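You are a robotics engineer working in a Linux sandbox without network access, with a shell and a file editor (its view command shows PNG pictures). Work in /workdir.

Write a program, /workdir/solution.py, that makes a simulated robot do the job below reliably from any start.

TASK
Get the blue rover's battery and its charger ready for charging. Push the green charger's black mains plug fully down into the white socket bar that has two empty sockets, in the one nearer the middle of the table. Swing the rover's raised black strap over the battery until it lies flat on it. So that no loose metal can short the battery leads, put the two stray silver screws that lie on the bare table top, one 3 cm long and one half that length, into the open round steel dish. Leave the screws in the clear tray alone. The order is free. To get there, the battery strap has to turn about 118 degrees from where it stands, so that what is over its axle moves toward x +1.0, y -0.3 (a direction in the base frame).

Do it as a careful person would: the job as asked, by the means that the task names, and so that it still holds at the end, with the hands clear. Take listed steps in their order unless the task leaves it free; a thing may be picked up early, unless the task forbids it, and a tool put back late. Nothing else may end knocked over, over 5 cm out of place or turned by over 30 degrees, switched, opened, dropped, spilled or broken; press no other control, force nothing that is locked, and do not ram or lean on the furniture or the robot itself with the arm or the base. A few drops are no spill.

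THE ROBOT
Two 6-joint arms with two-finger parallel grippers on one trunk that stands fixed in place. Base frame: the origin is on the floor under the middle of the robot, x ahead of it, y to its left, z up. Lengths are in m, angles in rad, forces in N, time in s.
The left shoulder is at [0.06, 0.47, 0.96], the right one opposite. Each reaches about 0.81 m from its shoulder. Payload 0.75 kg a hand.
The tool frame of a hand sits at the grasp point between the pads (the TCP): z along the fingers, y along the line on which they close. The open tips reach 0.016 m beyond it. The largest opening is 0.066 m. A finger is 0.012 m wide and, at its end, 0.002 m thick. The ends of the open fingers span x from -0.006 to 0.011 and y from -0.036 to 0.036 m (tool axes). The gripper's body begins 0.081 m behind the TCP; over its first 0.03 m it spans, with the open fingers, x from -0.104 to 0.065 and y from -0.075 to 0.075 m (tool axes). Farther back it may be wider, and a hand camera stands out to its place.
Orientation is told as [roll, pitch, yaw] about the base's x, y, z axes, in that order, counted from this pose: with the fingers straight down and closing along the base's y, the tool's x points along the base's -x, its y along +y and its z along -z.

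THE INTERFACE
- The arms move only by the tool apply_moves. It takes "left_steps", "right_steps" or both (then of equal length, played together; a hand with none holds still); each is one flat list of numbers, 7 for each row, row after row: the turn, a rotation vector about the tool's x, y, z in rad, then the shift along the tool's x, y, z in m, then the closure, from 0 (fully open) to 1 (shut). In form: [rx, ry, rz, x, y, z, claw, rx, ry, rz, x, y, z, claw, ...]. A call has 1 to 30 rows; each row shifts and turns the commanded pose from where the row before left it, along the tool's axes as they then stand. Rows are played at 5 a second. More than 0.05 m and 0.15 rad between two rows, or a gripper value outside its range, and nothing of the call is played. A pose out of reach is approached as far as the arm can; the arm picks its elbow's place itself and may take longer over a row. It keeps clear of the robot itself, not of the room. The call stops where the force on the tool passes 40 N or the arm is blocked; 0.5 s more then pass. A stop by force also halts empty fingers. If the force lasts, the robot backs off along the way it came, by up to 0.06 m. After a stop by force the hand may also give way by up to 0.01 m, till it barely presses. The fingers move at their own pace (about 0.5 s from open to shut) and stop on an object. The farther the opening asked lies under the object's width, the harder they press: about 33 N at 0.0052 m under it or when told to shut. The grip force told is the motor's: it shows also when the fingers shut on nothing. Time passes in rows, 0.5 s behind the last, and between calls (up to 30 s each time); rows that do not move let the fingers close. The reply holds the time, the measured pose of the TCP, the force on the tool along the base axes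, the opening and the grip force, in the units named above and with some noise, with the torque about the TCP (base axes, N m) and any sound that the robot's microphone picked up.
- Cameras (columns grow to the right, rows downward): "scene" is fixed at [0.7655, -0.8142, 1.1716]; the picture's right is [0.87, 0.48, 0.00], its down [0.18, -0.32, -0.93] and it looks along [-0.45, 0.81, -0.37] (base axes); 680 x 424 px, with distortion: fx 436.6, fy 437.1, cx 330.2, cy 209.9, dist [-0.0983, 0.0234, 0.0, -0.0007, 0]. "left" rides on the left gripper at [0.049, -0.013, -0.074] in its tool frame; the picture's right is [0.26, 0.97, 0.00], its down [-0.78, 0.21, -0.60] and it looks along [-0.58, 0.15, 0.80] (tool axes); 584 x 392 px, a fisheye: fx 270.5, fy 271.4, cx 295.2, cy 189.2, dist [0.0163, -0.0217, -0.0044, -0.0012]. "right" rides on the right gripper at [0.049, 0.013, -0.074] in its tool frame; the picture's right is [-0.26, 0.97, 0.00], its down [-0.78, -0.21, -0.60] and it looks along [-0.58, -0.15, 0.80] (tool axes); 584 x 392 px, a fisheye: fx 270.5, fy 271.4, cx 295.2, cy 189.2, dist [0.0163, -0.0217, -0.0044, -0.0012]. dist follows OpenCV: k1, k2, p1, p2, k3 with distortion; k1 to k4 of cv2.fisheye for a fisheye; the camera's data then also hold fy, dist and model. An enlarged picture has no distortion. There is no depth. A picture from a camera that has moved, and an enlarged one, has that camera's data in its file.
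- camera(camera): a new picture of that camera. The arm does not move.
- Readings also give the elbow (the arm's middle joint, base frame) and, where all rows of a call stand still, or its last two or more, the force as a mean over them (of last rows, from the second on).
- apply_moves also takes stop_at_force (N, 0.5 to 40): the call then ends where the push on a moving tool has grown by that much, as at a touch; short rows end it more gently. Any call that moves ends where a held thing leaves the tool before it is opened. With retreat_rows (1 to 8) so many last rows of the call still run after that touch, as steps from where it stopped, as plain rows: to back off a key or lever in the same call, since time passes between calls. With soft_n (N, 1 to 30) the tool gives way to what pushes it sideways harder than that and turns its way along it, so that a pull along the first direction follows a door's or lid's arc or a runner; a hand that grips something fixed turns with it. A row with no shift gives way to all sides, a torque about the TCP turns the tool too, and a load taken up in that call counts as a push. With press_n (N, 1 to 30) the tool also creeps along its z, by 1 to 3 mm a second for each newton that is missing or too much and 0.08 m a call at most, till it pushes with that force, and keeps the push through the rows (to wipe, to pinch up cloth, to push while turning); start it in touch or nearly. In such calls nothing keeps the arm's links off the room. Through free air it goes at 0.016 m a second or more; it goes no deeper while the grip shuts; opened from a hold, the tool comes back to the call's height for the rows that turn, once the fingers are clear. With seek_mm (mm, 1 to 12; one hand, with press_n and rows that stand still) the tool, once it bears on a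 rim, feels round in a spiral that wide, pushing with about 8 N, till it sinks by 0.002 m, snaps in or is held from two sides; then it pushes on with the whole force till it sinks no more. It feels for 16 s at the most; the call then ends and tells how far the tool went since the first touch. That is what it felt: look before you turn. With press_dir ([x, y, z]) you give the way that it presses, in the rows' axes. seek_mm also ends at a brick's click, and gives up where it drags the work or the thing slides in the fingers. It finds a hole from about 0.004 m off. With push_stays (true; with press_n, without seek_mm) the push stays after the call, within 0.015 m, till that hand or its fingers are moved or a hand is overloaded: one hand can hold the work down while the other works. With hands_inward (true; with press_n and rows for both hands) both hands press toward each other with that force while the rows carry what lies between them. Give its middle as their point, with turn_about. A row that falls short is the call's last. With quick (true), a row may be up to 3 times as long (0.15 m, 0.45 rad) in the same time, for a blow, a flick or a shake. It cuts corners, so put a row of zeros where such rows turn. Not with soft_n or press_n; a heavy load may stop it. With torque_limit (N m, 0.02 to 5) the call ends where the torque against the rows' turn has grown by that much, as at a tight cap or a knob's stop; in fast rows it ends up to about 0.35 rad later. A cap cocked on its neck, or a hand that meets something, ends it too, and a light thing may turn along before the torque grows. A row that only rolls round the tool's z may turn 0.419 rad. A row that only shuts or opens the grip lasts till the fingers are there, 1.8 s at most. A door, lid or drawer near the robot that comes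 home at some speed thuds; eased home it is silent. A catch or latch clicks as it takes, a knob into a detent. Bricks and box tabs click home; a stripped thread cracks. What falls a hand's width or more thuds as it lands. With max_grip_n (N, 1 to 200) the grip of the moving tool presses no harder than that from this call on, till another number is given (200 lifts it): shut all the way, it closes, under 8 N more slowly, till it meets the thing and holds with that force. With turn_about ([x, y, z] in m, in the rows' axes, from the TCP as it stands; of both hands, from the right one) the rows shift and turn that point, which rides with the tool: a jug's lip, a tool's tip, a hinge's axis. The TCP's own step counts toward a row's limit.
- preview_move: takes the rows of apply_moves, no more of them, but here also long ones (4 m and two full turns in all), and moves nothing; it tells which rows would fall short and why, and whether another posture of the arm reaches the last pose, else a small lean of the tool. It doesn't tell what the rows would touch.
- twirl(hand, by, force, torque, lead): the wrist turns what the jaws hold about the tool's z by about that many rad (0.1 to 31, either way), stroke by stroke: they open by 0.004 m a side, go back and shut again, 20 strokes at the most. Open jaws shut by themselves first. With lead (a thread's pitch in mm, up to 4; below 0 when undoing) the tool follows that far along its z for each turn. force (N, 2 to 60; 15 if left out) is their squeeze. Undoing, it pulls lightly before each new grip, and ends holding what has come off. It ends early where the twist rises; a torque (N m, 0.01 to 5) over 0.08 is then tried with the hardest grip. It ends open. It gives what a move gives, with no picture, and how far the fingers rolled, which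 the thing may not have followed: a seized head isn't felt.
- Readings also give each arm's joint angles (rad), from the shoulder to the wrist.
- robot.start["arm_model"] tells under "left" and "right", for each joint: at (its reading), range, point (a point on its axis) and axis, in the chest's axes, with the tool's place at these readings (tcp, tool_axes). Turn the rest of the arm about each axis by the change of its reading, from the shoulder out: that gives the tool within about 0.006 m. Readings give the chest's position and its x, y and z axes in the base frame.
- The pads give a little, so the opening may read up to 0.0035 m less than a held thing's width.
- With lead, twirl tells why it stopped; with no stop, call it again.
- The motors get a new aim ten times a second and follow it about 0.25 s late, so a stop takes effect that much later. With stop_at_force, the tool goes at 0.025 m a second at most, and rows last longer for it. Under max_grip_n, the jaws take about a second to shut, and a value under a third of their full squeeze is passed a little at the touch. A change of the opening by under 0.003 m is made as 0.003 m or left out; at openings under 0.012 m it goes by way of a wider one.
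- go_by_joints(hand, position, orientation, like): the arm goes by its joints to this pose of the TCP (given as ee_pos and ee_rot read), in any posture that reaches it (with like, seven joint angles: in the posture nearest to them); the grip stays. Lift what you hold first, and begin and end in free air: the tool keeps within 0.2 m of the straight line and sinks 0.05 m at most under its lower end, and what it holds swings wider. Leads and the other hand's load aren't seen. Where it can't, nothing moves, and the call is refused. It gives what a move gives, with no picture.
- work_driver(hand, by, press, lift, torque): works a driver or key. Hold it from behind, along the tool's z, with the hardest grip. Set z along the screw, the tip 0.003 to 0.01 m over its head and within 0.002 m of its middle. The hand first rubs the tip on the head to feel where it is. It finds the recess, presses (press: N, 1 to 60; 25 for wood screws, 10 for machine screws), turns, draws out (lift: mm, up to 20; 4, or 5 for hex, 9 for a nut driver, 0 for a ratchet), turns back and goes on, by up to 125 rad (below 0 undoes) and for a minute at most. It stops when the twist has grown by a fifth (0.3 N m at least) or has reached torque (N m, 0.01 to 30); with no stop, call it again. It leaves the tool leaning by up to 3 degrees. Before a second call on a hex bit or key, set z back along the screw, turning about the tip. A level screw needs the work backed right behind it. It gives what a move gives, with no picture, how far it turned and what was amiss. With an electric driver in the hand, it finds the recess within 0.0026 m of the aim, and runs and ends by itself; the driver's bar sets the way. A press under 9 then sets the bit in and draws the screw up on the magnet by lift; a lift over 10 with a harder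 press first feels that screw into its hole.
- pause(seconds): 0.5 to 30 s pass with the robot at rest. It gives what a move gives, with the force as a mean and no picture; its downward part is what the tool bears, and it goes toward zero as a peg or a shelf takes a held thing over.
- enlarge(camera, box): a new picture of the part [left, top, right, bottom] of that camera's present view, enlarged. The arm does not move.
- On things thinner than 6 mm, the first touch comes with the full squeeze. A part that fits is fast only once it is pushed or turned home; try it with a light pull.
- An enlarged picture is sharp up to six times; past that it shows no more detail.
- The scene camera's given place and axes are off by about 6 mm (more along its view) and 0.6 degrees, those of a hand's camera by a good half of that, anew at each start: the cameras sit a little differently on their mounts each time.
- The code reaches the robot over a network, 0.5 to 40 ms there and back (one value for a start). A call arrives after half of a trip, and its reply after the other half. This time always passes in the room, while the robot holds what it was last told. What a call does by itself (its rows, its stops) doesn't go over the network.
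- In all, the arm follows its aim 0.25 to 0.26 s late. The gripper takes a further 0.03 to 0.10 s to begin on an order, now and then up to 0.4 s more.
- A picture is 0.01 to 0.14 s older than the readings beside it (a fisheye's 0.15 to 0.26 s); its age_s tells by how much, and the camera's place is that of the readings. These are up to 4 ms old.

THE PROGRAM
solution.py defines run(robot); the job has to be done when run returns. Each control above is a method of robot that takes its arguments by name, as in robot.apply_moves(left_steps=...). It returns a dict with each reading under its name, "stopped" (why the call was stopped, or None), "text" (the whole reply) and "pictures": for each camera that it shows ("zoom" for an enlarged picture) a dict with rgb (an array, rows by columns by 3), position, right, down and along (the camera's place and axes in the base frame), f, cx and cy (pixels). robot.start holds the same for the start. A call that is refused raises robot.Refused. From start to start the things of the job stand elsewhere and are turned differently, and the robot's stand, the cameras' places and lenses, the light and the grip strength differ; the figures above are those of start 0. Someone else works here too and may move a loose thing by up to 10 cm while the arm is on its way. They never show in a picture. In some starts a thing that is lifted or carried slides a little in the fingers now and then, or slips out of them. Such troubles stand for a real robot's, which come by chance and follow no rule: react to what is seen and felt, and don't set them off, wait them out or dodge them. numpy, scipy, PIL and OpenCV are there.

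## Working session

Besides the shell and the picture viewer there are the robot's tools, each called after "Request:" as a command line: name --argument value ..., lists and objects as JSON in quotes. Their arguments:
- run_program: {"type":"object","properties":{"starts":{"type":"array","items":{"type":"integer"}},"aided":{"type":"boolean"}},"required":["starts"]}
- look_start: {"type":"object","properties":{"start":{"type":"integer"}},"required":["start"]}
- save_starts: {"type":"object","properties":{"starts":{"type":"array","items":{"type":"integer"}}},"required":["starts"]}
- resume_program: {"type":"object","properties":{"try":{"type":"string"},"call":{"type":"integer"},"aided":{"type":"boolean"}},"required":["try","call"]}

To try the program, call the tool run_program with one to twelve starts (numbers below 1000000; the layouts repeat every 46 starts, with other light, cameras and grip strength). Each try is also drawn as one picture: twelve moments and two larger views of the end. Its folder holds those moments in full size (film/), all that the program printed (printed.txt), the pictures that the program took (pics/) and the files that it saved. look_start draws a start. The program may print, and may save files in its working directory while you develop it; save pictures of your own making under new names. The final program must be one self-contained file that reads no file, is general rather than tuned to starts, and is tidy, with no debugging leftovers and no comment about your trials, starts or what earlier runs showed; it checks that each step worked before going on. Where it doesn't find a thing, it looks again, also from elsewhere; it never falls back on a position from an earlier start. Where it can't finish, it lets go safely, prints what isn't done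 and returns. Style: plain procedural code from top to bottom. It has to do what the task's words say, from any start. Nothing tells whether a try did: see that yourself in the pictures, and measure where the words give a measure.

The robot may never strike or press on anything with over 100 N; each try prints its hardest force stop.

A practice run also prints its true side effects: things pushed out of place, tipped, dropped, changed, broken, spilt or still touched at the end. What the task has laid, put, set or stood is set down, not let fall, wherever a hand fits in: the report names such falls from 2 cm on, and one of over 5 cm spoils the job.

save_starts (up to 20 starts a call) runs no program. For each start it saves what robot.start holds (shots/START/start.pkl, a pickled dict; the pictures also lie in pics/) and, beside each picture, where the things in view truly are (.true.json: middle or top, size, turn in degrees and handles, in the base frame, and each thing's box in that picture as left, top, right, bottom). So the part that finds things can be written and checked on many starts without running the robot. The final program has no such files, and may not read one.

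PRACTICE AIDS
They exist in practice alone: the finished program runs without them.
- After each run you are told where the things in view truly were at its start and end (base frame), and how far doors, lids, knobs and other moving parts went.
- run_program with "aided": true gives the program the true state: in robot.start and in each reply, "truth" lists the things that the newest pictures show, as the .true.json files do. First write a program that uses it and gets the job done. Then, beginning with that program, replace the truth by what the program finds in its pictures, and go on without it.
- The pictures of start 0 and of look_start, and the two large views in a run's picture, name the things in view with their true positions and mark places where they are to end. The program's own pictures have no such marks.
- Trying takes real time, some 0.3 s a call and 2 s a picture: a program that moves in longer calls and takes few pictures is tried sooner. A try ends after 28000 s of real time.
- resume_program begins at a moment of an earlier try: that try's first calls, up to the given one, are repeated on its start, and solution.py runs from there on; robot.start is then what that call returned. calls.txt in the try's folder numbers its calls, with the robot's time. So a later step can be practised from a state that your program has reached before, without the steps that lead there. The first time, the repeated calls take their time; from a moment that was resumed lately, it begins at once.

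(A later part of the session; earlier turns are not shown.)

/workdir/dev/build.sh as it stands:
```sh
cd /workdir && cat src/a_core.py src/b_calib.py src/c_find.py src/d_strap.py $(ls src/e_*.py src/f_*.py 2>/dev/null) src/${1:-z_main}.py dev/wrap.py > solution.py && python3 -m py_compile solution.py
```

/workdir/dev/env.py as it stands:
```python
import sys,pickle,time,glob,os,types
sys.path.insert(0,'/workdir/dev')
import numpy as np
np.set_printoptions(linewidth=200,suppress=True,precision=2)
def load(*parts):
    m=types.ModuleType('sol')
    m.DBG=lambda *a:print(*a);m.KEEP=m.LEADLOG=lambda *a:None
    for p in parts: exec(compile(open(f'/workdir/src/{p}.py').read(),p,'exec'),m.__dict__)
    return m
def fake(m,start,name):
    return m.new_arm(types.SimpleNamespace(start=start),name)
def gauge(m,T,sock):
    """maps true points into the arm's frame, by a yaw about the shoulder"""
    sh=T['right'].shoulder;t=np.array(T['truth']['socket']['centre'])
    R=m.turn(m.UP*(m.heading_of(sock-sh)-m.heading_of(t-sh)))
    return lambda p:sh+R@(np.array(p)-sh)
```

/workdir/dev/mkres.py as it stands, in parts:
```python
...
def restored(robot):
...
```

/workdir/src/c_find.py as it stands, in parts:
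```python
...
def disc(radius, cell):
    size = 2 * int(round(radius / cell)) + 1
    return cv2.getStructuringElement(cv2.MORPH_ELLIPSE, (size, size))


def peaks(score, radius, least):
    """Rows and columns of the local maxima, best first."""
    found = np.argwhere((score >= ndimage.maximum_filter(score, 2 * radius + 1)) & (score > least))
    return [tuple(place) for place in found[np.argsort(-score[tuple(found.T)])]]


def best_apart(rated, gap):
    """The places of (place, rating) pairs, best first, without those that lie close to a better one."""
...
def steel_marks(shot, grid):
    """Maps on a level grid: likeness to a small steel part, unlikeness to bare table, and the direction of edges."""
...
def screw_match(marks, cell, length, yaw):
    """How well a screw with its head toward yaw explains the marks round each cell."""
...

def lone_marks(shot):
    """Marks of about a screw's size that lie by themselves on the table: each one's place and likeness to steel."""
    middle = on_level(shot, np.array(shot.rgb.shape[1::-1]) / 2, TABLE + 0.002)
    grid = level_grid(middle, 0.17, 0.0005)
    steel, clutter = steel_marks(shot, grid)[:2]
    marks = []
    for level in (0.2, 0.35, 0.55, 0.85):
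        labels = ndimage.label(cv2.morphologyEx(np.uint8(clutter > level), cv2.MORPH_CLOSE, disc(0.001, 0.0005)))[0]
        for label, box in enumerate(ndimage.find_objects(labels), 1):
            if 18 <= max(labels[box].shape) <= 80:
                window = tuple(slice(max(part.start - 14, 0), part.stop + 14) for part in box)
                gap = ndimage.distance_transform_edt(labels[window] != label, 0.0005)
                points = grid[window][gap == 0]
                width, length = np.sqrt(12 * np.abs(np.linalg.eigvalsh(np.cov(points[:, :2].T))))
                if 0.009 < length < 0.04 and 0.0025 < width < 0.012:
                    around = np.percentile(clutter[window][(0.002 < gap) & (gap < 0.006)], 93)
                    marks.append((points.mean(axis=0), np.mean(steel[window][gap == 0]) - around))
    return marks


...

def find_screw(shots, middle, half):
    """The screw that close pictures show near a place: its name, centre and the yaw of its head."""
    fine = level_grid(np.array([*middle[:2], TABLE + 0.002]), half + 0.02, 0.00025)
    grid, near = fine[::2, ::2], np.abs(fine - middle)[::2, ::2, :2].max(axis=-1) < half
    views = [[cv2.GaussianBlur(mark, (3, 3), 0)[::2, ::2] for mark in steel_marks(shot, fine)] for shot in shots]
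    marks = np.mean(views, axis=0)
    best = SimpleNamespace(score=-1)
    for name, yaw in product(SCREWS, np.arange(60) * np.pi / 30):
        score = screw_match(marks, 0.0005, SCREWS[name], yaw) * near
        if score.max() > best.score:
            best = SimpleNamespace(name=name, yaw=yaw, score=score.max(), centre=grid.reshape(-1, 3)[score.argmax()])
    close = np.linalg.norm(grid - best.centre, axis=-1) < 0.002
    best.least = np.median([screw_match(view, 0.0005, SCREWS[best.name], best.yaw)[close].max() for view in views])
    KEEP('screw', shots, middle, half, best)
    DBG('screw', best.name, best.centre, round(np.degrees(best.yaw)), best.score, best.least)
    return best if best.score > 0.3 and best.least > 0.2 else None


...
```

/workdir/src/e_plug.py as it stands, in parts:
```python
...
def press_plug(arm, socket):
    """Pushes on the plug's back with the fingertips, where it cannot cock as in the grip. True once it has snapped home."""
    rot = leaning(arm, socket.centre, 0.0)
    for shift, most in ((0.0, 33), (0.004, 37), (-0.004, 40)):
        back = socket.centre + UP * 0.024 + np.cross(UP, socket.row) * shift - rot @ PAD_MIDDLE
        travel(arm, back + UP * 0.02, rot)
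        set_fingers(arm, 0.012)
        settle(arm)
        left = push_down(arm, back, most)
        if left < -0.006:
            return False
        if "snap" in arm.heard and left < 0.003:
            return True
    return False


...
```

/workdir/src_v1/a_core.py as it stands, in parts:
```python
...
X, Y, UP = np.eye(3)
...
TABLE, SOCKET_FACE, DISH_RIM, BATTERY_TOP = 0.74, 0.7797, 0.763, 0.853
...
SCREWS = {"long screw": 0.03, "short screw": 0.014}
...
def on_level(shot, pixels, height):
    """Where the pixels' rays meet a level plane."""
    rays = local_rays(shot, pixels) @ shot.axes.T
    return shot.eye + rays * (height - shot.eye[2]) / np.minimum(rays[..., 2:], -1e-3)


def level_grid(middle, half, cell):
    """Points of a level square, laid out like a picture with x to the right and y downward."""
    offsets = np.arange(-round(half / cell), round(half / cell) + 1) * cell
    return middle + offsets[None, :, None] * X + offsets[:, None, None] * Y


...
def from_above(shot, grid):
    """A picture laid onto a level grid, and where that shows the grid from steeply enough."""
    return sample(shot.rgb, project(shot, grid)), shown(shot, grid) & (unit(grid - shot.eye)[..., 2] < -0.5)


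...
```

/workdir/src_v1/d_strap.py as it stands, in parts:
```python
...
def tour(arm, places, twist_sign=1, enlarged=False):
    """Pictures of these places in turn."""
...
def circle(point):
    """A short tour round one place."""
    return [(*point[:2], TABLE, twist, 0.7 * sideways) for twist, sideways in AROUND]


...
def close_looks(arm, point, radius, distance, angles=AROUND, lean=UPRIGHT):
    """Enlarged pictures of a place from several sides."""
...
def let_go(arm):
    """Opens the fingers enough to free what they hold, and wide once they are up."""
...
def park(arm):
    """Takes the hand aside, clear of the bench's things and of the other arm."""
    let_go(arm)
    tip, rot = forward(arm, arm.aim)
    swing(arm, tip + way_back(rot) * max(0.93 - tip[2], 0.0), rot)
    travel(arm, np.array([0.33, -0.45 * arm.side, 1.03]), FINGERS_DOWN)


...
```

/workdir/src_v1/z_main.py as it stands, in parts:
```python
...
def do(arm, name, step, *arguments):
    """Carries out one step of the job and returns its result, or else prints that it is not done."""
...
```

```bash
cd /workdir && python3 - <<'EOF'
p='src/c_find.py'
s=open(p).read()
old_start=s.index('def lone_marks(shot):')
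old_end=s.index('def find_screw(shots, middle, half):')
new='''def halved(marks):
    """Maps on a grid of twice the cell."""
    return np.array([cv2.GaussianBlur(mark, (3, 3), 0)[::2, ::2] for mark in marks])


def table_grid(shot):
    """A level grid over the part of the table that a picture shows."""
    return level_grid(on_level(shot, np.array(shot.rgb.shape[1::-1]) / 2, TABLE + 0.002).round(3), 0.17, 0.0005)


def lone_marks(shot):
    """Marks of about a screw's size that lie by themselves on the table: each one's place and likeness to steel."""
    grid = table_grid(shot)
    steel, clutter = steel_marks(shot, grid)[:2]
    marks = []
    for level in (0.2, 0.35, 0.55, 0.85):
        labels = ndimage.label(cv2.morphologyEx(np.uint8(clutter > level), cv2.MORPH_CLOSE, disc(0.001, 0.0005)))[0]
        for label, box in enumerate(ndimage.find_objects(labels), 1):
            if 18 <= max(labels[box].shape) <= 80:
                window = tuple(slice(max(part.start - 14, 0), part.stop + 14) for part in box)
                gap = ndimage.distance_transform_edt(labels[window] != label, 0.0005)
                points = grid[window][gap == 0]
                width, length = np.sqrt(12 * np.abs(np.linalg.eigvalsh(np.cov(points[:, :2].T))))
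                if 0.009 < length < 0.04 and 0.0025 < width < 0.012:
                    around = np.percentile(clutter[window][(0.002 < gap) & (gap < 0.006)], 93)
                    marks.append((points.mean(axis=0), np.mean(steel[window][gap == 0]) - around))
    return marks


def screw_shapes(shots):
    """Places where a screw's shape fits the marks of all pictures together, each with how well it fits."""
    cell, grids = 0.001, np.array([table_grid(shot)[[0, -1], [0, -1]] for shot in shots])
    corner = grids.min(axis=(0, 1))
    spans = np.round((grids - corner)[..., 1::-1] / cell).astype(int)
    total = np.zeros((4, *spans.max(axis=(0, 1)) + 1), np.float32)
    count = np.zeros_like(total[0])
    for shot, ((top, left), (bottom, right)) in zip(shots, spans):
        grid = table_grid(shot)
        seen = cv2.erode(np.uint8(from_above(shot, grid)[1]), np.ones((9, 9)))[::2, ::2]
        total[:, top:bottom + 1, left:right + 1] += halved(steel_marks(shot, grid)) * seen
        count[top:bottom + 1, left:right + 1] += seen
    marks = total / np.maximum(count, 1)
    marks[1][count == 0] = 1
    score = np.max([screw_match(marks, cell, length, yaw)
                    for length, yaw in product(SCREWS.values(), np.arange(24) * np.pi / 12)], axis=0)
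    return [(corner + (X * column + Y * row) * cell, score[row, column] * (1 if count[row, column] > 1 else 0.7))
            for row, column in peaks(score, 10, 0.05)]


def rating_near(rated, places, reach):
    """For each place the best rating among (place, rating) pairs, fading with their distance."""
    return np.max([np.zeros(len(places))] + [rating * np.exp(-np.sum((places - other) ** 2, axis=1) / reach ** 2)
                                             for other, rating in rated], axis=0)


def screw_candidates(shots):
    """Places that may hold a screw, first those where its shape fits and several pictures show a lone mark."""
    if not shots:
        return []
    views, shapes = [lone_marks(shot) for shot in shots], screw_shapes(shots)
    places = np.reshape([place for place, rating in sum(views, shapes) if rating > 0.05], (-1, 3))
    lone = sum(rating_near(view, places, 0.005) for view in views)
    return best_apart(zip(places, (lone + 0.2) * (rating_near(shapes, places, 0.015) + 0.03)), 0.018)


'''
s=s[:old_start]+new+s[old_end:]
s=s.replace('''    views = [[cv2.GaussianBlur(mark, (3, 3), 0)[::2, ::2] for mark in steel_marks(shot, fine)] for shot in shots]
''','''    views = [halved(steel_marks(shot, fine)) for shot in shots]
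''')
open(p,'w').write(s)
p='src/e_plug.py'
s=open(p).read()
s=s.replace('''"""Pushes on the plug's back with the fingertips, where it cannot cock as in the grip. True once it has snapped home."""''','''"""Pushes on the plug's back with the fingertips, where it cannot cock as in the grip. True once it snaps home."""''')
open(p,'w').write(s)
EOF
cd dev && cat > t44.py <<'EOF'
from env import *
m=load('a_core','b_calib','c_find'); m.DBG=lambda *a:None
for f in sys.argv[1:]:
    for o in pickle.load(open(f,'rb')):
        t=time.process_time()
        c=[p for p in m.screw_candidates(o['shots']) if 0.25<np.linalg.norm((p-o['arm'].shoulder)[:2])<0.76 and np.linalg.norm((p-o['dish'])[:2])>0.0405]
        line=f"{o['run']} {o['n']} n={len(c)} shots={len(o['shots'])}"
        for n,p in o['screws'].items():
            d=[np.linalg.norm((q-p)[:2]) for q in c]; ks=[k for k in range(len(c)) if d[k]<0.016]
            line+=f" | {n[0]} "+(f"rank {ks[0]} d {d[ks[0]]*1000:.1f}" if ks else 'MISSED')
        print(line,'%.0fs'%(time.process_time()-t),flush=True)
EOF
ls tl/*.pkl | xargs -P 2 -n 14 python3 t44.py
```

```text
024_start22 191 n=180 shots=11 | l rank 1 d 2.9 | s rank 0 d 5.4 16s
022_start2 163 n=169 shots=11 | l rank 1 d 3.4 | s rank 0 d 4.0 16s
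024_start23 183 n=181 shots=11 | l rank 1 d 1.9 | s rank 0 d 2.2 16s
022_start28 176 n=173 shots=11 | l rank 0 d 5.4 | s rank 1 d 4.5 15s
024_start25 190 n=172 shots=11 | l rank 1 d 1.2 | s rank 0 d 1.7 15s
022_start3 182 n=155 shots=11 | l rank 1 d 3.7 | s rank 0 d 4.8 16s
024_start26 186 n=164 shots=11 | l rank 0 d 2.2 | s rank 1 d 5.3 15s
022_start4 217 n=176 shots=11 | l rank 1 d 3.5 | s rank 0 d 3.6 16s
024_start27 194 n=179 shots=11 | l rank 0 d 3.0 | s rank 1 d 4.8 13s
022_start6 215 n=175 shots=11 | l rank 1 d 5.2 | s rank 0 d 8.7 13s
024_start29 201 n=167 shots=11 | l rank 0 d 1.7 | s rank 2 d 2.0 14s
022_start9 171 n=163 shots=11 | l rank 0 d 1.2 | s rank 1 d 1.4 12s
027_start30 221 n=157 shots=11 | l rank 1 d 2.5 | s rank 0 d 1.9 13s
023_start11 198 n=179 shots=11 | l rank 1 d 6.5 | s rank 0 d 5.3 13s
027_start37 199 n=148 shots=11 | l rank 0 d 3.8 | s rank 40 d 3.4 10s
023_start13 207 n=171 shots=11 | l rank 0 d 3.9 | s rank 1 d 1.8 10s
023_start14 208 n=166 shots=11 | l rank 0 d 1.0 | s rank 1 d 1.4 11s
027_start37 324 n=150 shots=11 | s rank 0 d 6.4 16s
023_start16 191 n=178 shots=11 | l rank 1 d 7.1 | s rank 0 d 5.8 13s
027_start39 516 n=170 shots=11 | l rank 1 d 2.3 | s rank 0 d 5.1 14s
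023_start17 196 n=176 shots=11 | l rank 1 d 1.6 | s rank 0 d 2.8 16s
030_start0 206 n=188 shots=15 | l rank 0 d 4.1 | s rank 1 d 4.8 19s
023_start19 179 n=178 shots=11 | l rank 1 d 1.7 | s rank 0 d 2.0 15s
030_start24 196 n=192 shots=15 | l rank 1 d 3.4 | s rank 0 d 3.9 18s
024_start20 184 n=184 shots=11 | l rank 0 d 4.5 | s rank 1 d 2.7 15s
030_start29 216 n=189 shots=15 | l rank 0 d 3.3 | s rank 1 d 2.1 17s
024_start21 275 n=157 shots=11 | l rank 1 d 3.4 | s rank 0 d 2.2 14s
030_start37 204 n=204 shots=15 | l rank 0 d 4.3 | s rank 1 d 4.4 15s
030_start37 349 n=176 shots=15 | s rank 3 d 9.1 15s
030_start39 227 n=186 shots=15 | l rank 1 d 0.9 | s rank 0 d 3.4 18s
```

```bash
cd /workdir && cat dev/mkres.py; echo ------; cat dev/body.py; echo ------; ls runs; sed -n 160,200p runs/027_start39/calls.txt | cut -c1-150; cat dev/show.sh
```

```text
"""mkres.py TRY body.py : builds solution.py that restores the right arm's calibration of that try"""
import sys,pickle,numpy as np,os
start,log,truth,kept,lead=pickle.load(open(f'/workdir/runs/{sys.argv[1]}/calls.pkl','rb'))
_,_,shots,arm,socket=[k for k in kept if k[0]=='tour'][0]
r=lambda a:'np.array(%r)'%np.array(a).tolist()
src=open('/workdir/src/z_main.py').read().split('def run(')[0]+f'''
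def restored(robot):
    start = robot.start
    arm = SimpleNamespace(robot=robot, name="right", side=1, reply=start, closure=0.0, offset={r(arm.offset)},
                          heading=np.ones(6), extra_lead={r(arm.extra_lead)}, in_step=False, heard="")
    arm.shoulder = {r(arm.shoulder)}
    arm.mount = {r(arm.mount[0])}, {r(arm.mount[1])}
    arm.sent = read_pose(arm)
    arm.aim = joints(arm)
    arm.closure = 1.0 if start["right_gripper_force"] > 5 else max(1 - opening(arm) / FULL_OPENING, 0.0)
    pictures = start.setdefault("pictures", {{}})
    for name in ("right", "scene"):
        pictures[name] = robot.camera(camera=name)["pictures"][name]
    return arm, SimpleNamespace(centre={r(socket.centre)}, row={r(socket.row)})
'''+open(sys.argv[2]).read()
open('/workdir/src/z_res.py','w').write(src)
os.system('sh /workdir/dev/build.sh z_res')
------

def snap(arm, point):
    p = arm.robot.start['pictures']['scene']
    l = (point - p['position']) @ picture_axes(p)
    u, v = l[:2] / l[2] * p['f'] + [p['cx'], p['cy']]
    v = min(v, 424 - 76)
    arm.robot.enlarge(camera='scene', box=[int(u - 105), int(v - 75), int(u + 105), int(v + 75)])

def run(robot):
    arm, socket = restored(robot)
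    plug = SimpleNamespace(centre=np.array([0.5012, -0.268, 0.7706]), rot=Rotation.from_euler('ZYX', [-67.9, -1.2, 1.1], degrees=True).as_matrix())
    seat = seated_pose(socket)
    rise(arm)
    grasp, hold = plan_plug(arm, plug, seat)
    take_plug(arm, plug, *grasp)
    mid = socket.centre + [0.08, 0.02, 0.0]
    tip, rot = hand_for(hold, *seat)
    carry_plug(arm, forward(arm, arm.aim)[0] * [1, 1, 0] + UP * (tip[2] + PLUG_LIFT), None, 0.008)
    snap(arm, mid)
    h0 = heading_of(plug.rot[:, 0]); h1 = heading_of(seat[1][:, 0])
    p1 = seat[0] + UP * 0.085 + seat[1] @ [0.08, -0.09, 0]
    for t in (0, 0.25, 0.5, 0.75, 1.0):
        carry_plug(arm, *hand_for(hold, p1, turn(UP * (h0 + (h1 - h0) * t))), 0.02)
        snap(arm, mid + UP * 0.02)
    for d in ([0.04, -0.1, 0.01], [0.02, -0.05, 0], [0, 0, 0]):
        carry_plug(arm, tip + UP * PLUG_LIFT + seat[1] @ d, rot, 0.012)
        snap(arm, mid)
        STATE(arm, 'way')
    plug_in_hand(arm, hold, 0.05)
    look(arm)
------
003_start0
005_start0
005_start1
005_start2
006_start0
006_start5
007_start0
007_start1
007_start13
007_start28
007_start3
007_start4
007_start5
007_start8
008_start0
008_start3
009_start0
009_start1
009_start13
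009_start28
010_start0
010_start1
011_start0
011_start1
012_start0
013_start0
013_start1
013_start15
014_start1
014_start12
014_start24
014_start8
015_start10
015_start18
015_start24
015_start28
015_start5
015_start7
016_start28
017_start28
018_start18
019_start18
020_start18
021_start18
022_start2
022_start28
022_start3
022_start4
022_start6
022_start9
023_start11
023_start13
023_start14
023_start16
023_start17
023_start19
024_start20
024_start21
024_start22
024_start23
024_start25
024_start26
024_start27
024_start29
025_start30
025_start31
025_start32
025_start33
025_start34
026_start35
026_start36
026_start37
026_start38
026_start39
027_start30
027_start37
027_start39
028_start39
029_start39
030_start0
030_start24
030_start29
030_start37
030_start39
160 267.7 s apply_moves
161 271.0 s apply_moves
162 271.8 s apply_moves
163 272.5 s apply_moves
164 273.2 s apply_moves
165 273.9 s apply_moves
166 275.2 s apply_moves
167 276.6 s apply_moves
168 277.3 s apply_moves
169 278.2 s apply_moves
170 279.5 s apply_moves
171 280.4 s apply_moves
172 281.4 s apply_moves
173 282.3 s apply_moves
174 283.2 s apply_moves
175 284.1 s apply_moves
176 287.5 s apply_moves
177 288.2 s apply_moves
178 288.9 s apply_moves
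179 289.6 s apply_moves
180 290.4 s apply_moves
181 291.1 s apply_moves
182 291.7 s apply_moves
183 292.5 s apply_moves
184 293.6 s apply_moves
185 294.3 s go_by_joints
186 296.1 s apply_moves
187 297.9 s apply_moves
188 298.9 s pause
189 298.9 s enlarge
190 302.1 s apply_moves
191 303.1 s pause
192 303.1 s enlarge
193 308.6 s apply_moves
194 309.7 s pause
195 309.7 s enlarge
196 312.8 s apply_moves
197 313.8 s pause
198 313.8 s camera
199 316.8 s apply_moves
200 317.8 s pause
# compact view of a run's log:  show.sh DIR [pattern to drop]
sed -E 's/ None$//; s/ tip \[[^]]*\]//; s/ +/ /g' /workdir/runs/$1/dbg.txt | grep -vE "${2:-^$}" | cut -c1-130
```

```bash
cd /workdir && sh dev/show.sh 027_start39 | awk '$1>=125 && $1<=235' | head -80; sh dev/show.sh 030_start39 | awk '$1>=115 && $1<=200' | head -70
```

```text
129 above err [-0.7 0.4 -0.2] F [3.9, 1.1, 5.8] w 0.0352
130 in 10.8 err [-0.7 0.4 1.8] F [1.1, 1.7, 11.7] w 0.0352
131 push 4.7 err [0.6 1.1 6.7] F [-0.6, 1.1, 21.4] w 0.0352
132 push 4.3 err [1.1 1.2 7.8] F [-2.9, -0.2, 25.8] w 0.0352
133 push 3.9 err [1.5 1.4 8.9] F [-4.4, -1.9, 28.4] w 0.0352
146 push 4.2 err [2.7 0.8 6.2] F [1.7, 0.1, 23.4] w 0.0122
147 push 4.1 err [3.1 1. 7.6] F [0.1, -1.2, 25.4] w 0.0122
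148 push 3.7 err [3.5 1.2 8.7] F [2.1, 0.1, 27.4] w 0.0122
149 push 3.1 err [4. 1.3 9.6] F [2.3, 0.3, 31.7] w 0.0122
150 push 2.7 err [ 4. 1.4 10.7] F [1.6, -0.3, 36.9] w 0.0122
161 push 3.6 err [ 0.6 -0.2 5.6] F [-0.1, 0.2, 23.9] w 0.0118
162 push 3.3 err [0.9 0. 6.8] F [-1.7, -1.6, 30.0] w 0.0118
163 push 3.2 err [1.3 0.3 8.2] F [-2.3, -1.2, 30.2] w 0.0118
164 push 2.7 err [1.8 0.5 9.2] F [-2.0, -1.2, 34.4] w 0.0118
165 push 2.3 err [ 2.4 0.8 10.3] F [-2.6, -2.8, 37.5] w 0.0118
176 push 4.3 err [ 1.6 -1.2 6.3] F [-0.3, 0.6, 23.5] w 0.0118
177 push 3.9 err [ 2. -0.9 7.4] F [1.7, -0.1, 25.0] w 0.0118
178 push 3.8 err [ 2.5 -0.7 8.8] F [-4.5, -2.5, 27.9] w 0.0118
179 push 3.3 err [ 3.4 -0.7 9.8] F [-0.5, -2.5, 33.2] w 0.0118
180 push 2.9 err [ 3.5 -0.7 10.9] F [-3.5, -2.8, 37.2] w 0.0118
181 push 2.7 err [ 4. -0.3 12.2] F [-1.3, -2.9, 38.6] w 0.0118
182 stop stopped in row 1 (right hand): the force on the tool passed its limit at 42 N (the readings are from after the
182 push 2.9 err [0. 0. 0.] F [-3.7, -0.9, 5.6] w 0.0118 stopped in row 1 (right hand): the force on the tool passed its limit at 
183 TROUBLE the plug did not go fully home
213 plug [ 0.3478 -0.3102 0.7972] [92.2 -0.5 -2.2] 0.9333
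213 plug [ 0.3479 -0.31 0.7978] [90.4 -4.1 0.5] 0.95
219 push 4.3 err [1.7 2.2 6.3] F [-0.7, 1.6, 23.0] w 0.0118
220 push 4.2 err [2.2 2.5 7.7] F [0.3, 0.2, 24.8] w 0.0118
221 push 3.5 err [2.9 2.8 8.5] F [0.9, 1.8, 26.0] w 0.0118
222 push 2.8 err [3. 3. 9.3] F [2.7, 1.3, 29.9] w 0.0118
223 push 2.6 err [ 3.9 3.3 10.6] F [1.7, -0.4, 34.7] w 0.0118
234 push 4.3 err [2.5 3. 6.3] F [0.1, 0.4, 23.1] w 0.0122
235 push 3.8 err [3. 3.1 7.3] F [1.0, 0.5, 25.1] w 0.0122
120 refit [-0.1 -0. 1. ] [-0.8 -0. -0.2] 0.65
126 above err [-1. 0.2 -0.3] F [-7.3, -4.7, -1.1] w 0.0349
127 in 17.3 err [3.1 2.2 8.3] F [2.4, 2.3, 25.9] w 0.0349
130 refit [0. 0.1 0.3] [-1.6 -0.1 -0.1] 0.65
134 above err [-0. -0.5 -0.2] F [-2.4, 0.6, -9.2] w 0.0349
135 in 17.4 err [ 2.4 -0.7 8.4] F [3.1, 2.6, 28.4] w 0.0349
138 refit [-0. 0.1 -0.1] [ 0.9 0. -0.1] 0.6
142 above err [-0.4 -0.2 -0.1] F [-9.8, -3.7, -0.5] w 0.0349
143 in 12.8 err [ 0.8 -0.3 3.8] F [2.2, 3.0, 10.7] w 0.0349
144 push 4.0 err [2.1 0.2 6. ] F [-0.3, 2.5, 20.2] w 0.0349
145 push 3.6 err [2.5 0.2 7.1] F [0.9, 3.2, 24.2] w 0.0349
146 push 3.3 err [2.9 0.6 8.3] F [-0.9, 1.6, 28.0] w 0.0349
158 push 4.3 err [0.7 1.9 6.3] F [1.1, 0.0, 23.2] w 0.0125
159 push 4.1 err [1.3 2.2 7.6] F [-0.5, -1.9, 26.0] w 0.0125
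160 push 3.8 err [1.6 2.4 8.8] F [1.9, -0.4, 27.3] w 0.0125
161 push 3.4 err [2.2 2.6 9.9] F [0.4, -1.5, 31.5] w 0.0128
162 push 3.2 err [ 2.8 2.8 11.2] F [-2.5, -1.7, 34.6] w 0.0128
170 push 3.1 err [0.7 0.1 5.1] F [1.3, 1.5, 24.8] w 0.0125
171 push 3.0 err [1.3 0.3 6.5] F [-0.6, 1.0, 27.2] w 0.0125
172 push 2.2 err [1.6 0.2 7.2] F [-2.6, 0.2, 24.7] w 0.0125
173 push 0.8 err [2. 0.3 7.3] F [-3.5, 0.7, 26.9] w 0.0125
174 push -0.2 snap err [2.2 0.4 7.8] F [-1.4, -0.2, 25.5] w 0.0125
175 push -0.8 snap err [2.5 0.7 8.7] F [-2.1, -0.2, 26.5] w 0.0125
176 push -1.2 snap err [3.4 1. 9.8] F [1.4, 0.6, 31.9] w 0.0125
177 push -1.3 snap err [ 3.8 1.2 11.2] F [-2.6, -0.6, 36.6] w 0.0125
178 stop stopped in row 1 (right hand): the force on the tool passed its limit at 43 N (the readings are from after the
178 push -0.9 snap err [0. 0. 0.] F [-1.8, -1.8, 4.4] w 0.0122 stopped in row 1 (right hand): the force on the tool passed its lim
```

```bash
cd /workdir && cat > dev/body.py <<'EOF'

def run(robot):
    arm, socket = restored(robot)
    let_go(arm)
    shots = tour(arm, circle(socket.centre))
    do(arm, "plug", plug_in, shots, socket)
    close_looks(arm, socket.centre + UP * 0.01, 0.05, 0.2)
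    park(arm)
EOF
python3 dev/mkres.py 027_start39 dev/body.py && echo ok
```

```text
ok
```

Request:
resume_program --try "027_start39" --call 183 --aided true

```text
start 39: the program ran to its end; ended at 1567 s after 1006 calls; force stops 28, the hardest at 51 N; side effects: none; picture: runs/031_start39/film.png
truly, at the start (base frame, m): battery charger plug middle [0.505, -0.269, 0.761], turned -68.0 degrees; socket middle [0.352, -0.31, 0.768], turned 90.0 degrees; battery strap middle [0.472, 0.259, 0.88], turned to 120.0 degrees (shut -3.0, open 170.0); long screw middle [0.574, -0.111, 0.742], turned -131.0 degrees; steel parts dish middle [0.59, -0.25, 0.752], turned 90.0 degrees; short screw middle [0.518, -0.348, 0.742], turned 36.0 degrees; balance wire middle [0.45, 0.121, 0.798]; balance wire middle [0.453, 0.119, 0.799]; balance wire middle [0.456, 0.118, 0.798]; balance wire middle [0.458, 0.118, 0.798]; battery power lead middle [0.484, 0.092, 0.799]; start button middle [0.407, -0.038, 0.788], slid to -0.0 (shut 0.0, open 0.002); battery return lead middle [0.495, 0.09, 0.796]; balance board middle [0.34, 0.055, 0.744], turned 90.0 degrees; balance board lead middle [0.344, 0.011, 0.746]; charger mode switch middle [0.407, -0.08, 0.789], slid to 0.0 (shut 0.0, open 0.01)
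truly, at the end (base frame, m): battery charger plug middle [0.352, -0.31, 0.788], turned 90.0 degrees; socket middle [0.352, -0.31, 0.768], turned 90.0 degrees; battery strap middle [0.519, 0.245, 0.852], turned to -0.4 degrees (shut -3.0, open 170.0); long screw middle [0.574, -0.111, 0.742], turned -131.0 degrees; steel parts dish middle [0.59, -0.25, 0.752], turned 90.0 degrees; short screw middle [0.518, -0.348, 0.742], turned 36.0 degrees; slotted wall panel middle [0.408, 0.331, 0.849], turned 76.0 degrees; battery charger cord middle [0.389, -0.268, 0.78]; rover battery middle [0.518, 0.266, 0.839], turned 76.0 degrees; drive wheel middle [0.395, 0.255, 0.778], turned to 0.0 degrees (shut 0.0, open 360.0); rover chassis middle [0.56, 0.396, 0.805], turned 76.0 degrees; organiser lid middle [0.525, 0.623, 0.818], turned to 91.0 degrees (shut 0.0, open 92.0); controller module middle [0.595, 0.338, 0.849], turned 76.0 degrees; terminal block middle [0.462, 0.619, 0.75], turned 1.0 degrees; timber stand middle [0.524, 0.28, 0.776], turned 76.0 degrees; kitchen scale middle [0.57, -0.455, 0.749], turned 90.0 degrees
truly, parts that move: battery strap turns from -3 (shut) to 170 (open) degrees: 120 at the start, -0.4 to 120 on the way, -0.4 at the end; start button slides from 0 (shut) to 2 (open) mm: -0 at the start, -0 to -0 on the way, -0 at the end; charger mode switch slides from 0 (shut) to 10 (open) mm: 0 at the start, 0 to 0 on the way, 0 at the end; charge current dial turns from 0 (shut) to 180 (open) degrees: 0 at the start, 0 to 0 on the way, 0 at the end; main switch slides from 0 (shut) to 10 (open) mm: 0 at the start, 0 to 0 on the way, 0 at the end; kitchen scale tare button slides from 0 (shut) to 2 (open) mm: -0 at the start, -0 to -0 on the way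, -0 at the end; drive wheel turns from 0 (shut) to 360 (open) degrees: 0 at the start, 0 to 0 on the way, 0 at the end; organiser lid turns from 0 (shut) to 92 (open) degrees: 91 at the start, 91 to 91 on the way, 91 at the end
134 TROUBLE the plug did not go fully home
270 TROUBLE the plug did not go fully home
420 TROUBLE the plug did not go fully home
560 TROUBLE the plug did not go fully home
692 TROUBLE the plug did not go fully home
833 TROUBLE the plug did not go fully home
974 TROUBLE the plug did not go fully home
Not done: plug (the plug did not go fully home).
```

```bash
cd /workdir && sh dev/show.sh 031_start39 | awk '$1<=275' | head -110; ls runs/031_start39/pics | head -40
```

```text
23 plug [ 0.3477 -0.3102 0.7974] [91.6 -0.7 -0.6] 0.9167
23 plug [ 0.3478 -0.31 0.7974] [91. 0.1 -0.4] 0.9333
32 push 4.1 err [1.6 1.5 6.1] F [0.9, -0.9, 25.0] w 0.0118
33 push 3.8 err [2.1 1.8 7.3] F [0.4, 1.5, 26.6] w 0.0118
34 push 3.6 err [2.7 1.9 8.6] F [-0.6, 0.4, 28.7] w 0.0118
35 push 3.1 err [3. 2.1 9.6] F [0.6, 0.2, 31.4] w 0.0118
36 push 2.5 err [ 3. 2.1 10.5] F [1.1, -0.6, 37.6] w 0.0118
42 push 3.2 err [1.8 2.6 5.2] F [2.4, 3.7, 26.7] w 0.0118
43 push 2.5 err [2. 2.9 6. ] F [3.1, 2.5, 29.9] w 0.0118
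44 push 2.5 err [2.4 3.2 7.5] F [1.0, 2.7, 31.2] w 0.0118
45 push 2.4 err [2.8 3.4 8.9] F [1.6, 2.2, 33.6] w 0.0118
46 push 2.3 err [ 3.3 3.6 10.3] F [0.0, 1.5, 36.3] w 0.0118
47 stop stopped in row 1 (right hand): the force on the tool passed its limit at 42 N (the readings are from after the
47 push 2.6 err [0. 0. 0.] F [-3.5, -1.9, 5.7] w 0.0118 stopped in row 1 (right hand): the force on the tool passed its limit at 4
54 push 3.6 err [2.6 1.4 5.6] F [1.6, 0.2, 26.7] w 0.0118
55 push 3.5 err [3.1 1.5 7. ] F [-0.1, -0.3, 28.8] w 0.0118
56 push 3.1 err [3.6 1.7 8.1] F [1.7, 0.6, 30.4] w 0.0118
57 push 2.8 err [3.9 2.2 9.3] F [1.0, -1.0, 33.7] w 0.0118
58 push 2.4 err [ 4.4 2.4 10.4] F [1.6, -0.3, 36.8] w 0.0118
59 push 2.3 err [ 4.9 2.5 11.8] F [0.5, 0.3, 38.4] w 0.0118
60 stop stopped in row 1 (right hand): the force on the tool passed its limit at 46 N (the readings are from after the
60 push 3.1 err [0. 0. 0.] F [-3.1, -2.0, 9.2] w 0.0115 stopped in row 1 (right hand): the force on the tool passed its limit at 4
64 plug grasp [ 0.51 0.25 2.17 -0.01 0.71 0.49] [0.5 0.27 2.17 0. 0.7 0.5 ]
72 refit [-0.6 -0.2 -0.9] [-0. -0.4 -0.9] 0.95
76 aloft
82 refit [-0. -0.6 1.6] [ 0.2 -0.1 -0.3] 0.7
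88 above err [-0.5 0.1 -0.1] F [12.3, 7.8, -5.7] w 0.0352
89 in 10.9 err [-0.3 -1. 1.9] F [2.4, 0.2, 12.8] w 0.0352
90 push 4.6 err [ 1.3 -0.3 6.6] F [-0.3, -0.3, 25.3] w 0.0352
91 push 4.4 err [ 1.7 -0.1 7.9] F [-1.5, -0.9, 27.1] w 0.0352
92 push 3.7 err [2.2 0. 8.7] F [0.0, -0.7, 28.7] w 0.0352
102 push 4.1 err [2.6 0.3 6.1] F [0.8, 2.8, 22.7] w 0.0118
103 push 3.9 err [3. 0.5 7.4] F [0.9, 2.5, 25.0] w 0.0118
104 push 3.3 err [3. 0.8 8.3] F [1.5, 1.4, 28.1] w 0.0118
105 push 3.0 err [3.4 1. 9.5] F [0.8, 1.1, 32.9] w 0.0118
106 push 2.9 err [ 3.9 1.3 10.9] F [0.0, 1.6, 35.5] w 0.0118
113 push 3.4 err [ 0.1 -0.3 5.4] F [1.7, 0.5, 22.9] w 0.0115
114 push 3.2 err [0.8 0.4 6.7] F [-0.8, -0.2, 24.8] w 0.0115
115 push 3.1 err [1. 0.8 8.1] F [-2.1, -0.2, 30.2] w 0.0115
116 push 3.1 err [1.2 1. 9.6] F [-0.4, 0.1, 33.0] w 0.0115
117 push 3.0 err [ 1.6 1.3 11. ] F [-5.5, -3.0, 37.9] w 0.0115
127 push 4.1 err [1.1 1.4 6.1] F [1.2, 0.1, 24.8] w 0.0118
128 push 3.7 err [1.6 1.7 7.2] F [2.3, 1.7, 25.5] w 0.0118
129 push 3.6 err [2. 1.9 8.6] F [1.5, 1.2, 27.4] w 0.0118
130 push 3.3 err [2.6 2.4 9.8] F [-0.4, -1.1, 31.7] w 0.0118
131 push 3.0 err [ 3.2 2.6 11. ] F [-0.9, -0.8, 36.0] w 0.0118
132 push 2.8 err [ 3.6 2.8 12.3] F [-1.1, -0.4, 37.3] w 0.0118
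133 stop stopped in row 1 (right hand): the force on the tool passed its limit at 49 N (the readings are from after the
133 push 4.3 err [0. 0. 0.] F [-1.1, -0.4, 6.1] w 0.0118 stopped in row 1 (right hand): the force on the tool passed its limit at 
134 TROUBLE the plug did not go fully home
164 plug [ 0.3483 -0.3104 0.7975] [90.6 -3.2 -0.6] 0.8667
164 plug [ 0.3482 -0.3104 0.7978] [90.9 -4. -0.5] 0.9333
171 push 4.1 err [0.2 1.9 6.1] F [0.5, 1.3, 23.3] w 0.0118
172 push 3.8 err [0.7 2.1 7.3] F [-1.3, 1.0, 26.5] w 0.0118
173 push 3.1 err [1. 2.3 8.1] F [-0.9, -0.6, 31.0] w 0.0118
174 push 2.9 err [1.5 2.6 9.4] F [-2.6, -0.1, 33.0] w 0.0118
181 push 4.1 err [1.5 1.6 6.1] F [1.2, 1.8, 23.3] w 0.0118
182 push 3.5 err [1.9 1.9 7. ] F [0.8, -1.1, 28.8] w 0.0118
183 push 2.7 err [2.6 1.9 7.7] F [1.9, -0.3, 31.7] w 0.0118
184 push 2.4 err [2.9 2.2 8.9] F [1.7, 0.0, 34.1] w 0.0118
185 stop stopped in row 1 (right hand): the force on the tool passed its limit at 40 N (the readings are from after the
185 push 3.4 err [0. 0. 0.] F [-3.3, -1.9, 6.3] w 0.0115 stopped in row 1 (right hand): the force on the tool passed its limit at 
196 push 3.9 err [0.3 0.8 5.9] F [0.7, 2.2, 24.4] w 0.0118
197 push 3.7 err [0.8 1.2 7.2] F [1.9, 3.3, 28.3] w 0.0118
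198 push 3.6 err [1.3 1.4 8.6] F [0.8, 1.2, 30.6] w 0.0118
199 push 3.0 err [1.7 1.6 9.5] F [0.6, 1.4, 34.2] w 0.0118
200 push 2.9 err [ 2.2 1.8 10.9] F [-0.5, 2.4, 36.6] w 0.0118
201 stop stopped in row 1 (right hand): the force on the tool passed its limit at 42 N (the readings are from after the
201 push 2.8 err [0. 0. 0.] F [-4.4, -0.7, 6.7] w 0.0118 stopped in row 1 (right hand): the force on the tool passed its limit at 
205 plug grasp [0.46 0.24 2.2 0.09 0.67 0.38] [0.5 0.27 2.17 0. 0.7 0.5 ]
209 refit [-0.5 0.4 -0.6] [-0.1 0. -0.1] 0.9
215 aloft
221 refit [-0.1 -0.9 -0.2] [ 0.1 0.2 -0. ] 0.7
227 above err [-2.9 -2. -0.8] F [5.8, 3.3, 3.6] w 0.0352
228 in 10.0 err [ 0.1 -0.1 1. ] F [-4.8, -2.1, 11.6] w 0.0352
229 push 4.3 err [1.7 0.7 6.3] F [-0.6, -1.4, 25.1] w 0.0352
230 push 4.1 err [2.2 1. 7.6] F [-2.1, -2.9, 27.7] w 0.0352
231 push 3.8 err [2.5 1.3 8.8] F [-5.5, -4.8, 30.3] w 0.0352
241 push 4.5 err [2.3 0.6 6.5] F [-0.3, -0.5, 23.4] w 0.0125
242 push 4.0 err [2.7 0.7 7.5] F [1.0, 0.6, 26.2] w 0.0125
243 push 3.8 err [3.3 1. 8.8] F [0.7, -0.6, 28.1] w 0.0125
244 push 3.4 err [3.2 1. 9.9] F [-1.6, -1.4, 38.0] w 0.0125
250 push 4.2 err [0.4 1.7 6.2] F [-1.8, -1.0, 26.0] w 0.0125
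251 push 3.8 err [0.8 1.9 7.3] F [-0.5, -0.1, 27.6] w 0.0125
252 push 3.6 err [1.3 2.2 8.6] F [-1.8, -0.6, 30.7] w 0.0125
253 push 3.4 err [1.9 2.5 9.9] F [-4.5, -2.0, 34.7] w 0.0125
254 push 2.7 err [ 2.3 2.6 10.7] F [-4.4, -1.8, 37.5] w 0.0125
264 push 4.3 err [1.3 0.6 6.3] F [-0.2, -1.1, 24.0] w 0.0125
265 push 3.9 err [1.7 0.7 7.4] F [0.7, 0.0, 27.5] w 0.0125
266 push 3.4 err [1.7 0.9 8.4] F [-1.7, -0.6, 32.5] w 0.0125
267 push 3.4 err [2. 1.1 9.9] F [1.4, -0.2, 36.7] w 0.0125
268 push 3.4 err [ 2.5 1.3 11.4] F [-0.6, -0.7, 39.6] w 0.0125
269 stop stopped in row 1 (right hand): the force on the tool passed its limit at 47 N (the readings are from after the
269 push 5.1 err [0. 0. 0.] F [-4.2, -2.6, 2.2] w 0.0125 stopped in row 1 (right hand): the force on the tool passed its limit at 
270 TROUBLE the plug did not go fully home
1011_zoom.json
1011_zoom.png
1025_zoom.json
1025_zoom.png
1083_zoom.json
1083_zoom.png
1086_zoom.json
1086_zoom.png
1089_zoom.json
1089_zoom.png
1092_right.json
1092_right.png
1095_right.json
1095_right.png
1098_right.json
1098_right.png
1101_zoom.json
1101_zoom.png
1105_zoom.json
1105_zoom.png
1108_zoom.json
1108_zoom.png
1157_zoom.json
1157_zoom.png
1169_zoom.json
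1169_zoom.png
1226_zoom.json
1226_zoom.png
1229_zoom.json
1229_zoom.png
1233_zoom.json
1233_zoom.png
1236_right.json
1236_right.png
1239_right.json
1239_right.png
1242_right.json
1242_right.png
1245_zoom.json
1245_zoom.png
```

```bash
cd /workdir && ls runs/031_start39/pics/*.png | sed 's/.*\///' | sort -n | head -30 | tr '\n' ' '; cat dev/mont.py
```

```text
217_right.png 218_scene.png 224_right.png 227_right.png 231_right.png 234_zoom.png 237_zoom.png 240_zoom.png 292_zoom.png 303_zoom.png 364_zoom.png 367_zoom.png 370_zoom.png 374_right.png 377_right.png 380_right.png 383_zoom.png 386_zoom.png 389_zoom.png 436_zoom.png 449_zoom.png 506_zoom.png 509_zoom.png 512_zoom.png 515_right.png 518_right.png 522_right.png 525_zoom.png 528_zoom.png 531_zoom.png import sys
from PIL import Image, ImageDraw
def mont(out,files,cols=2,scale=1.0):
    ims=[Image.open(f).convert('RGB') for f in files]
    if scale!=1: ims=[i.resize((int(i.width*scale),int(i.height*scale)),Image.LANCZOS) for i in ims]
    w=max(i.width for i in ims);h=max(i.height for i in ims)
    rows=(len(ims)+cols-1)//cols
    m=Image.new('RGB',(w*cols,h*rows))
    d=ImageDraw.Draw(m)
    for k,i in enumerate(ims):
        m.paste(i,(w*(k%cols),h*(k//cols)))
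        d.text((w*(k%cols)+2,h*(k//cols)+2),'/'.join(files[k].split('/')[-3::2]),fill=(0,255,0))
    m.save(out)
if __name__=='__main__':
    mont(sys.argv[1],sys.argv[4:],int(sys.argv[2]),float(sys.argv[3]))
```

```bash
cd /workdir && P=runs/031_start39/pics; python3 dev/mont.py dev/a.png 4 0.6 $P/234_zoom.png $P/237_zoom.png $P/240_zoom.png $P/292_zoom.png $P/303_zoom.png $P/364_zoom.png $P/367_zoom.png $P/370_zoom.png $P/383_zoom.png $P/386_zoom.png $P/389_zoom.png $P/449_zoom.png
```

```text
(no output)
```

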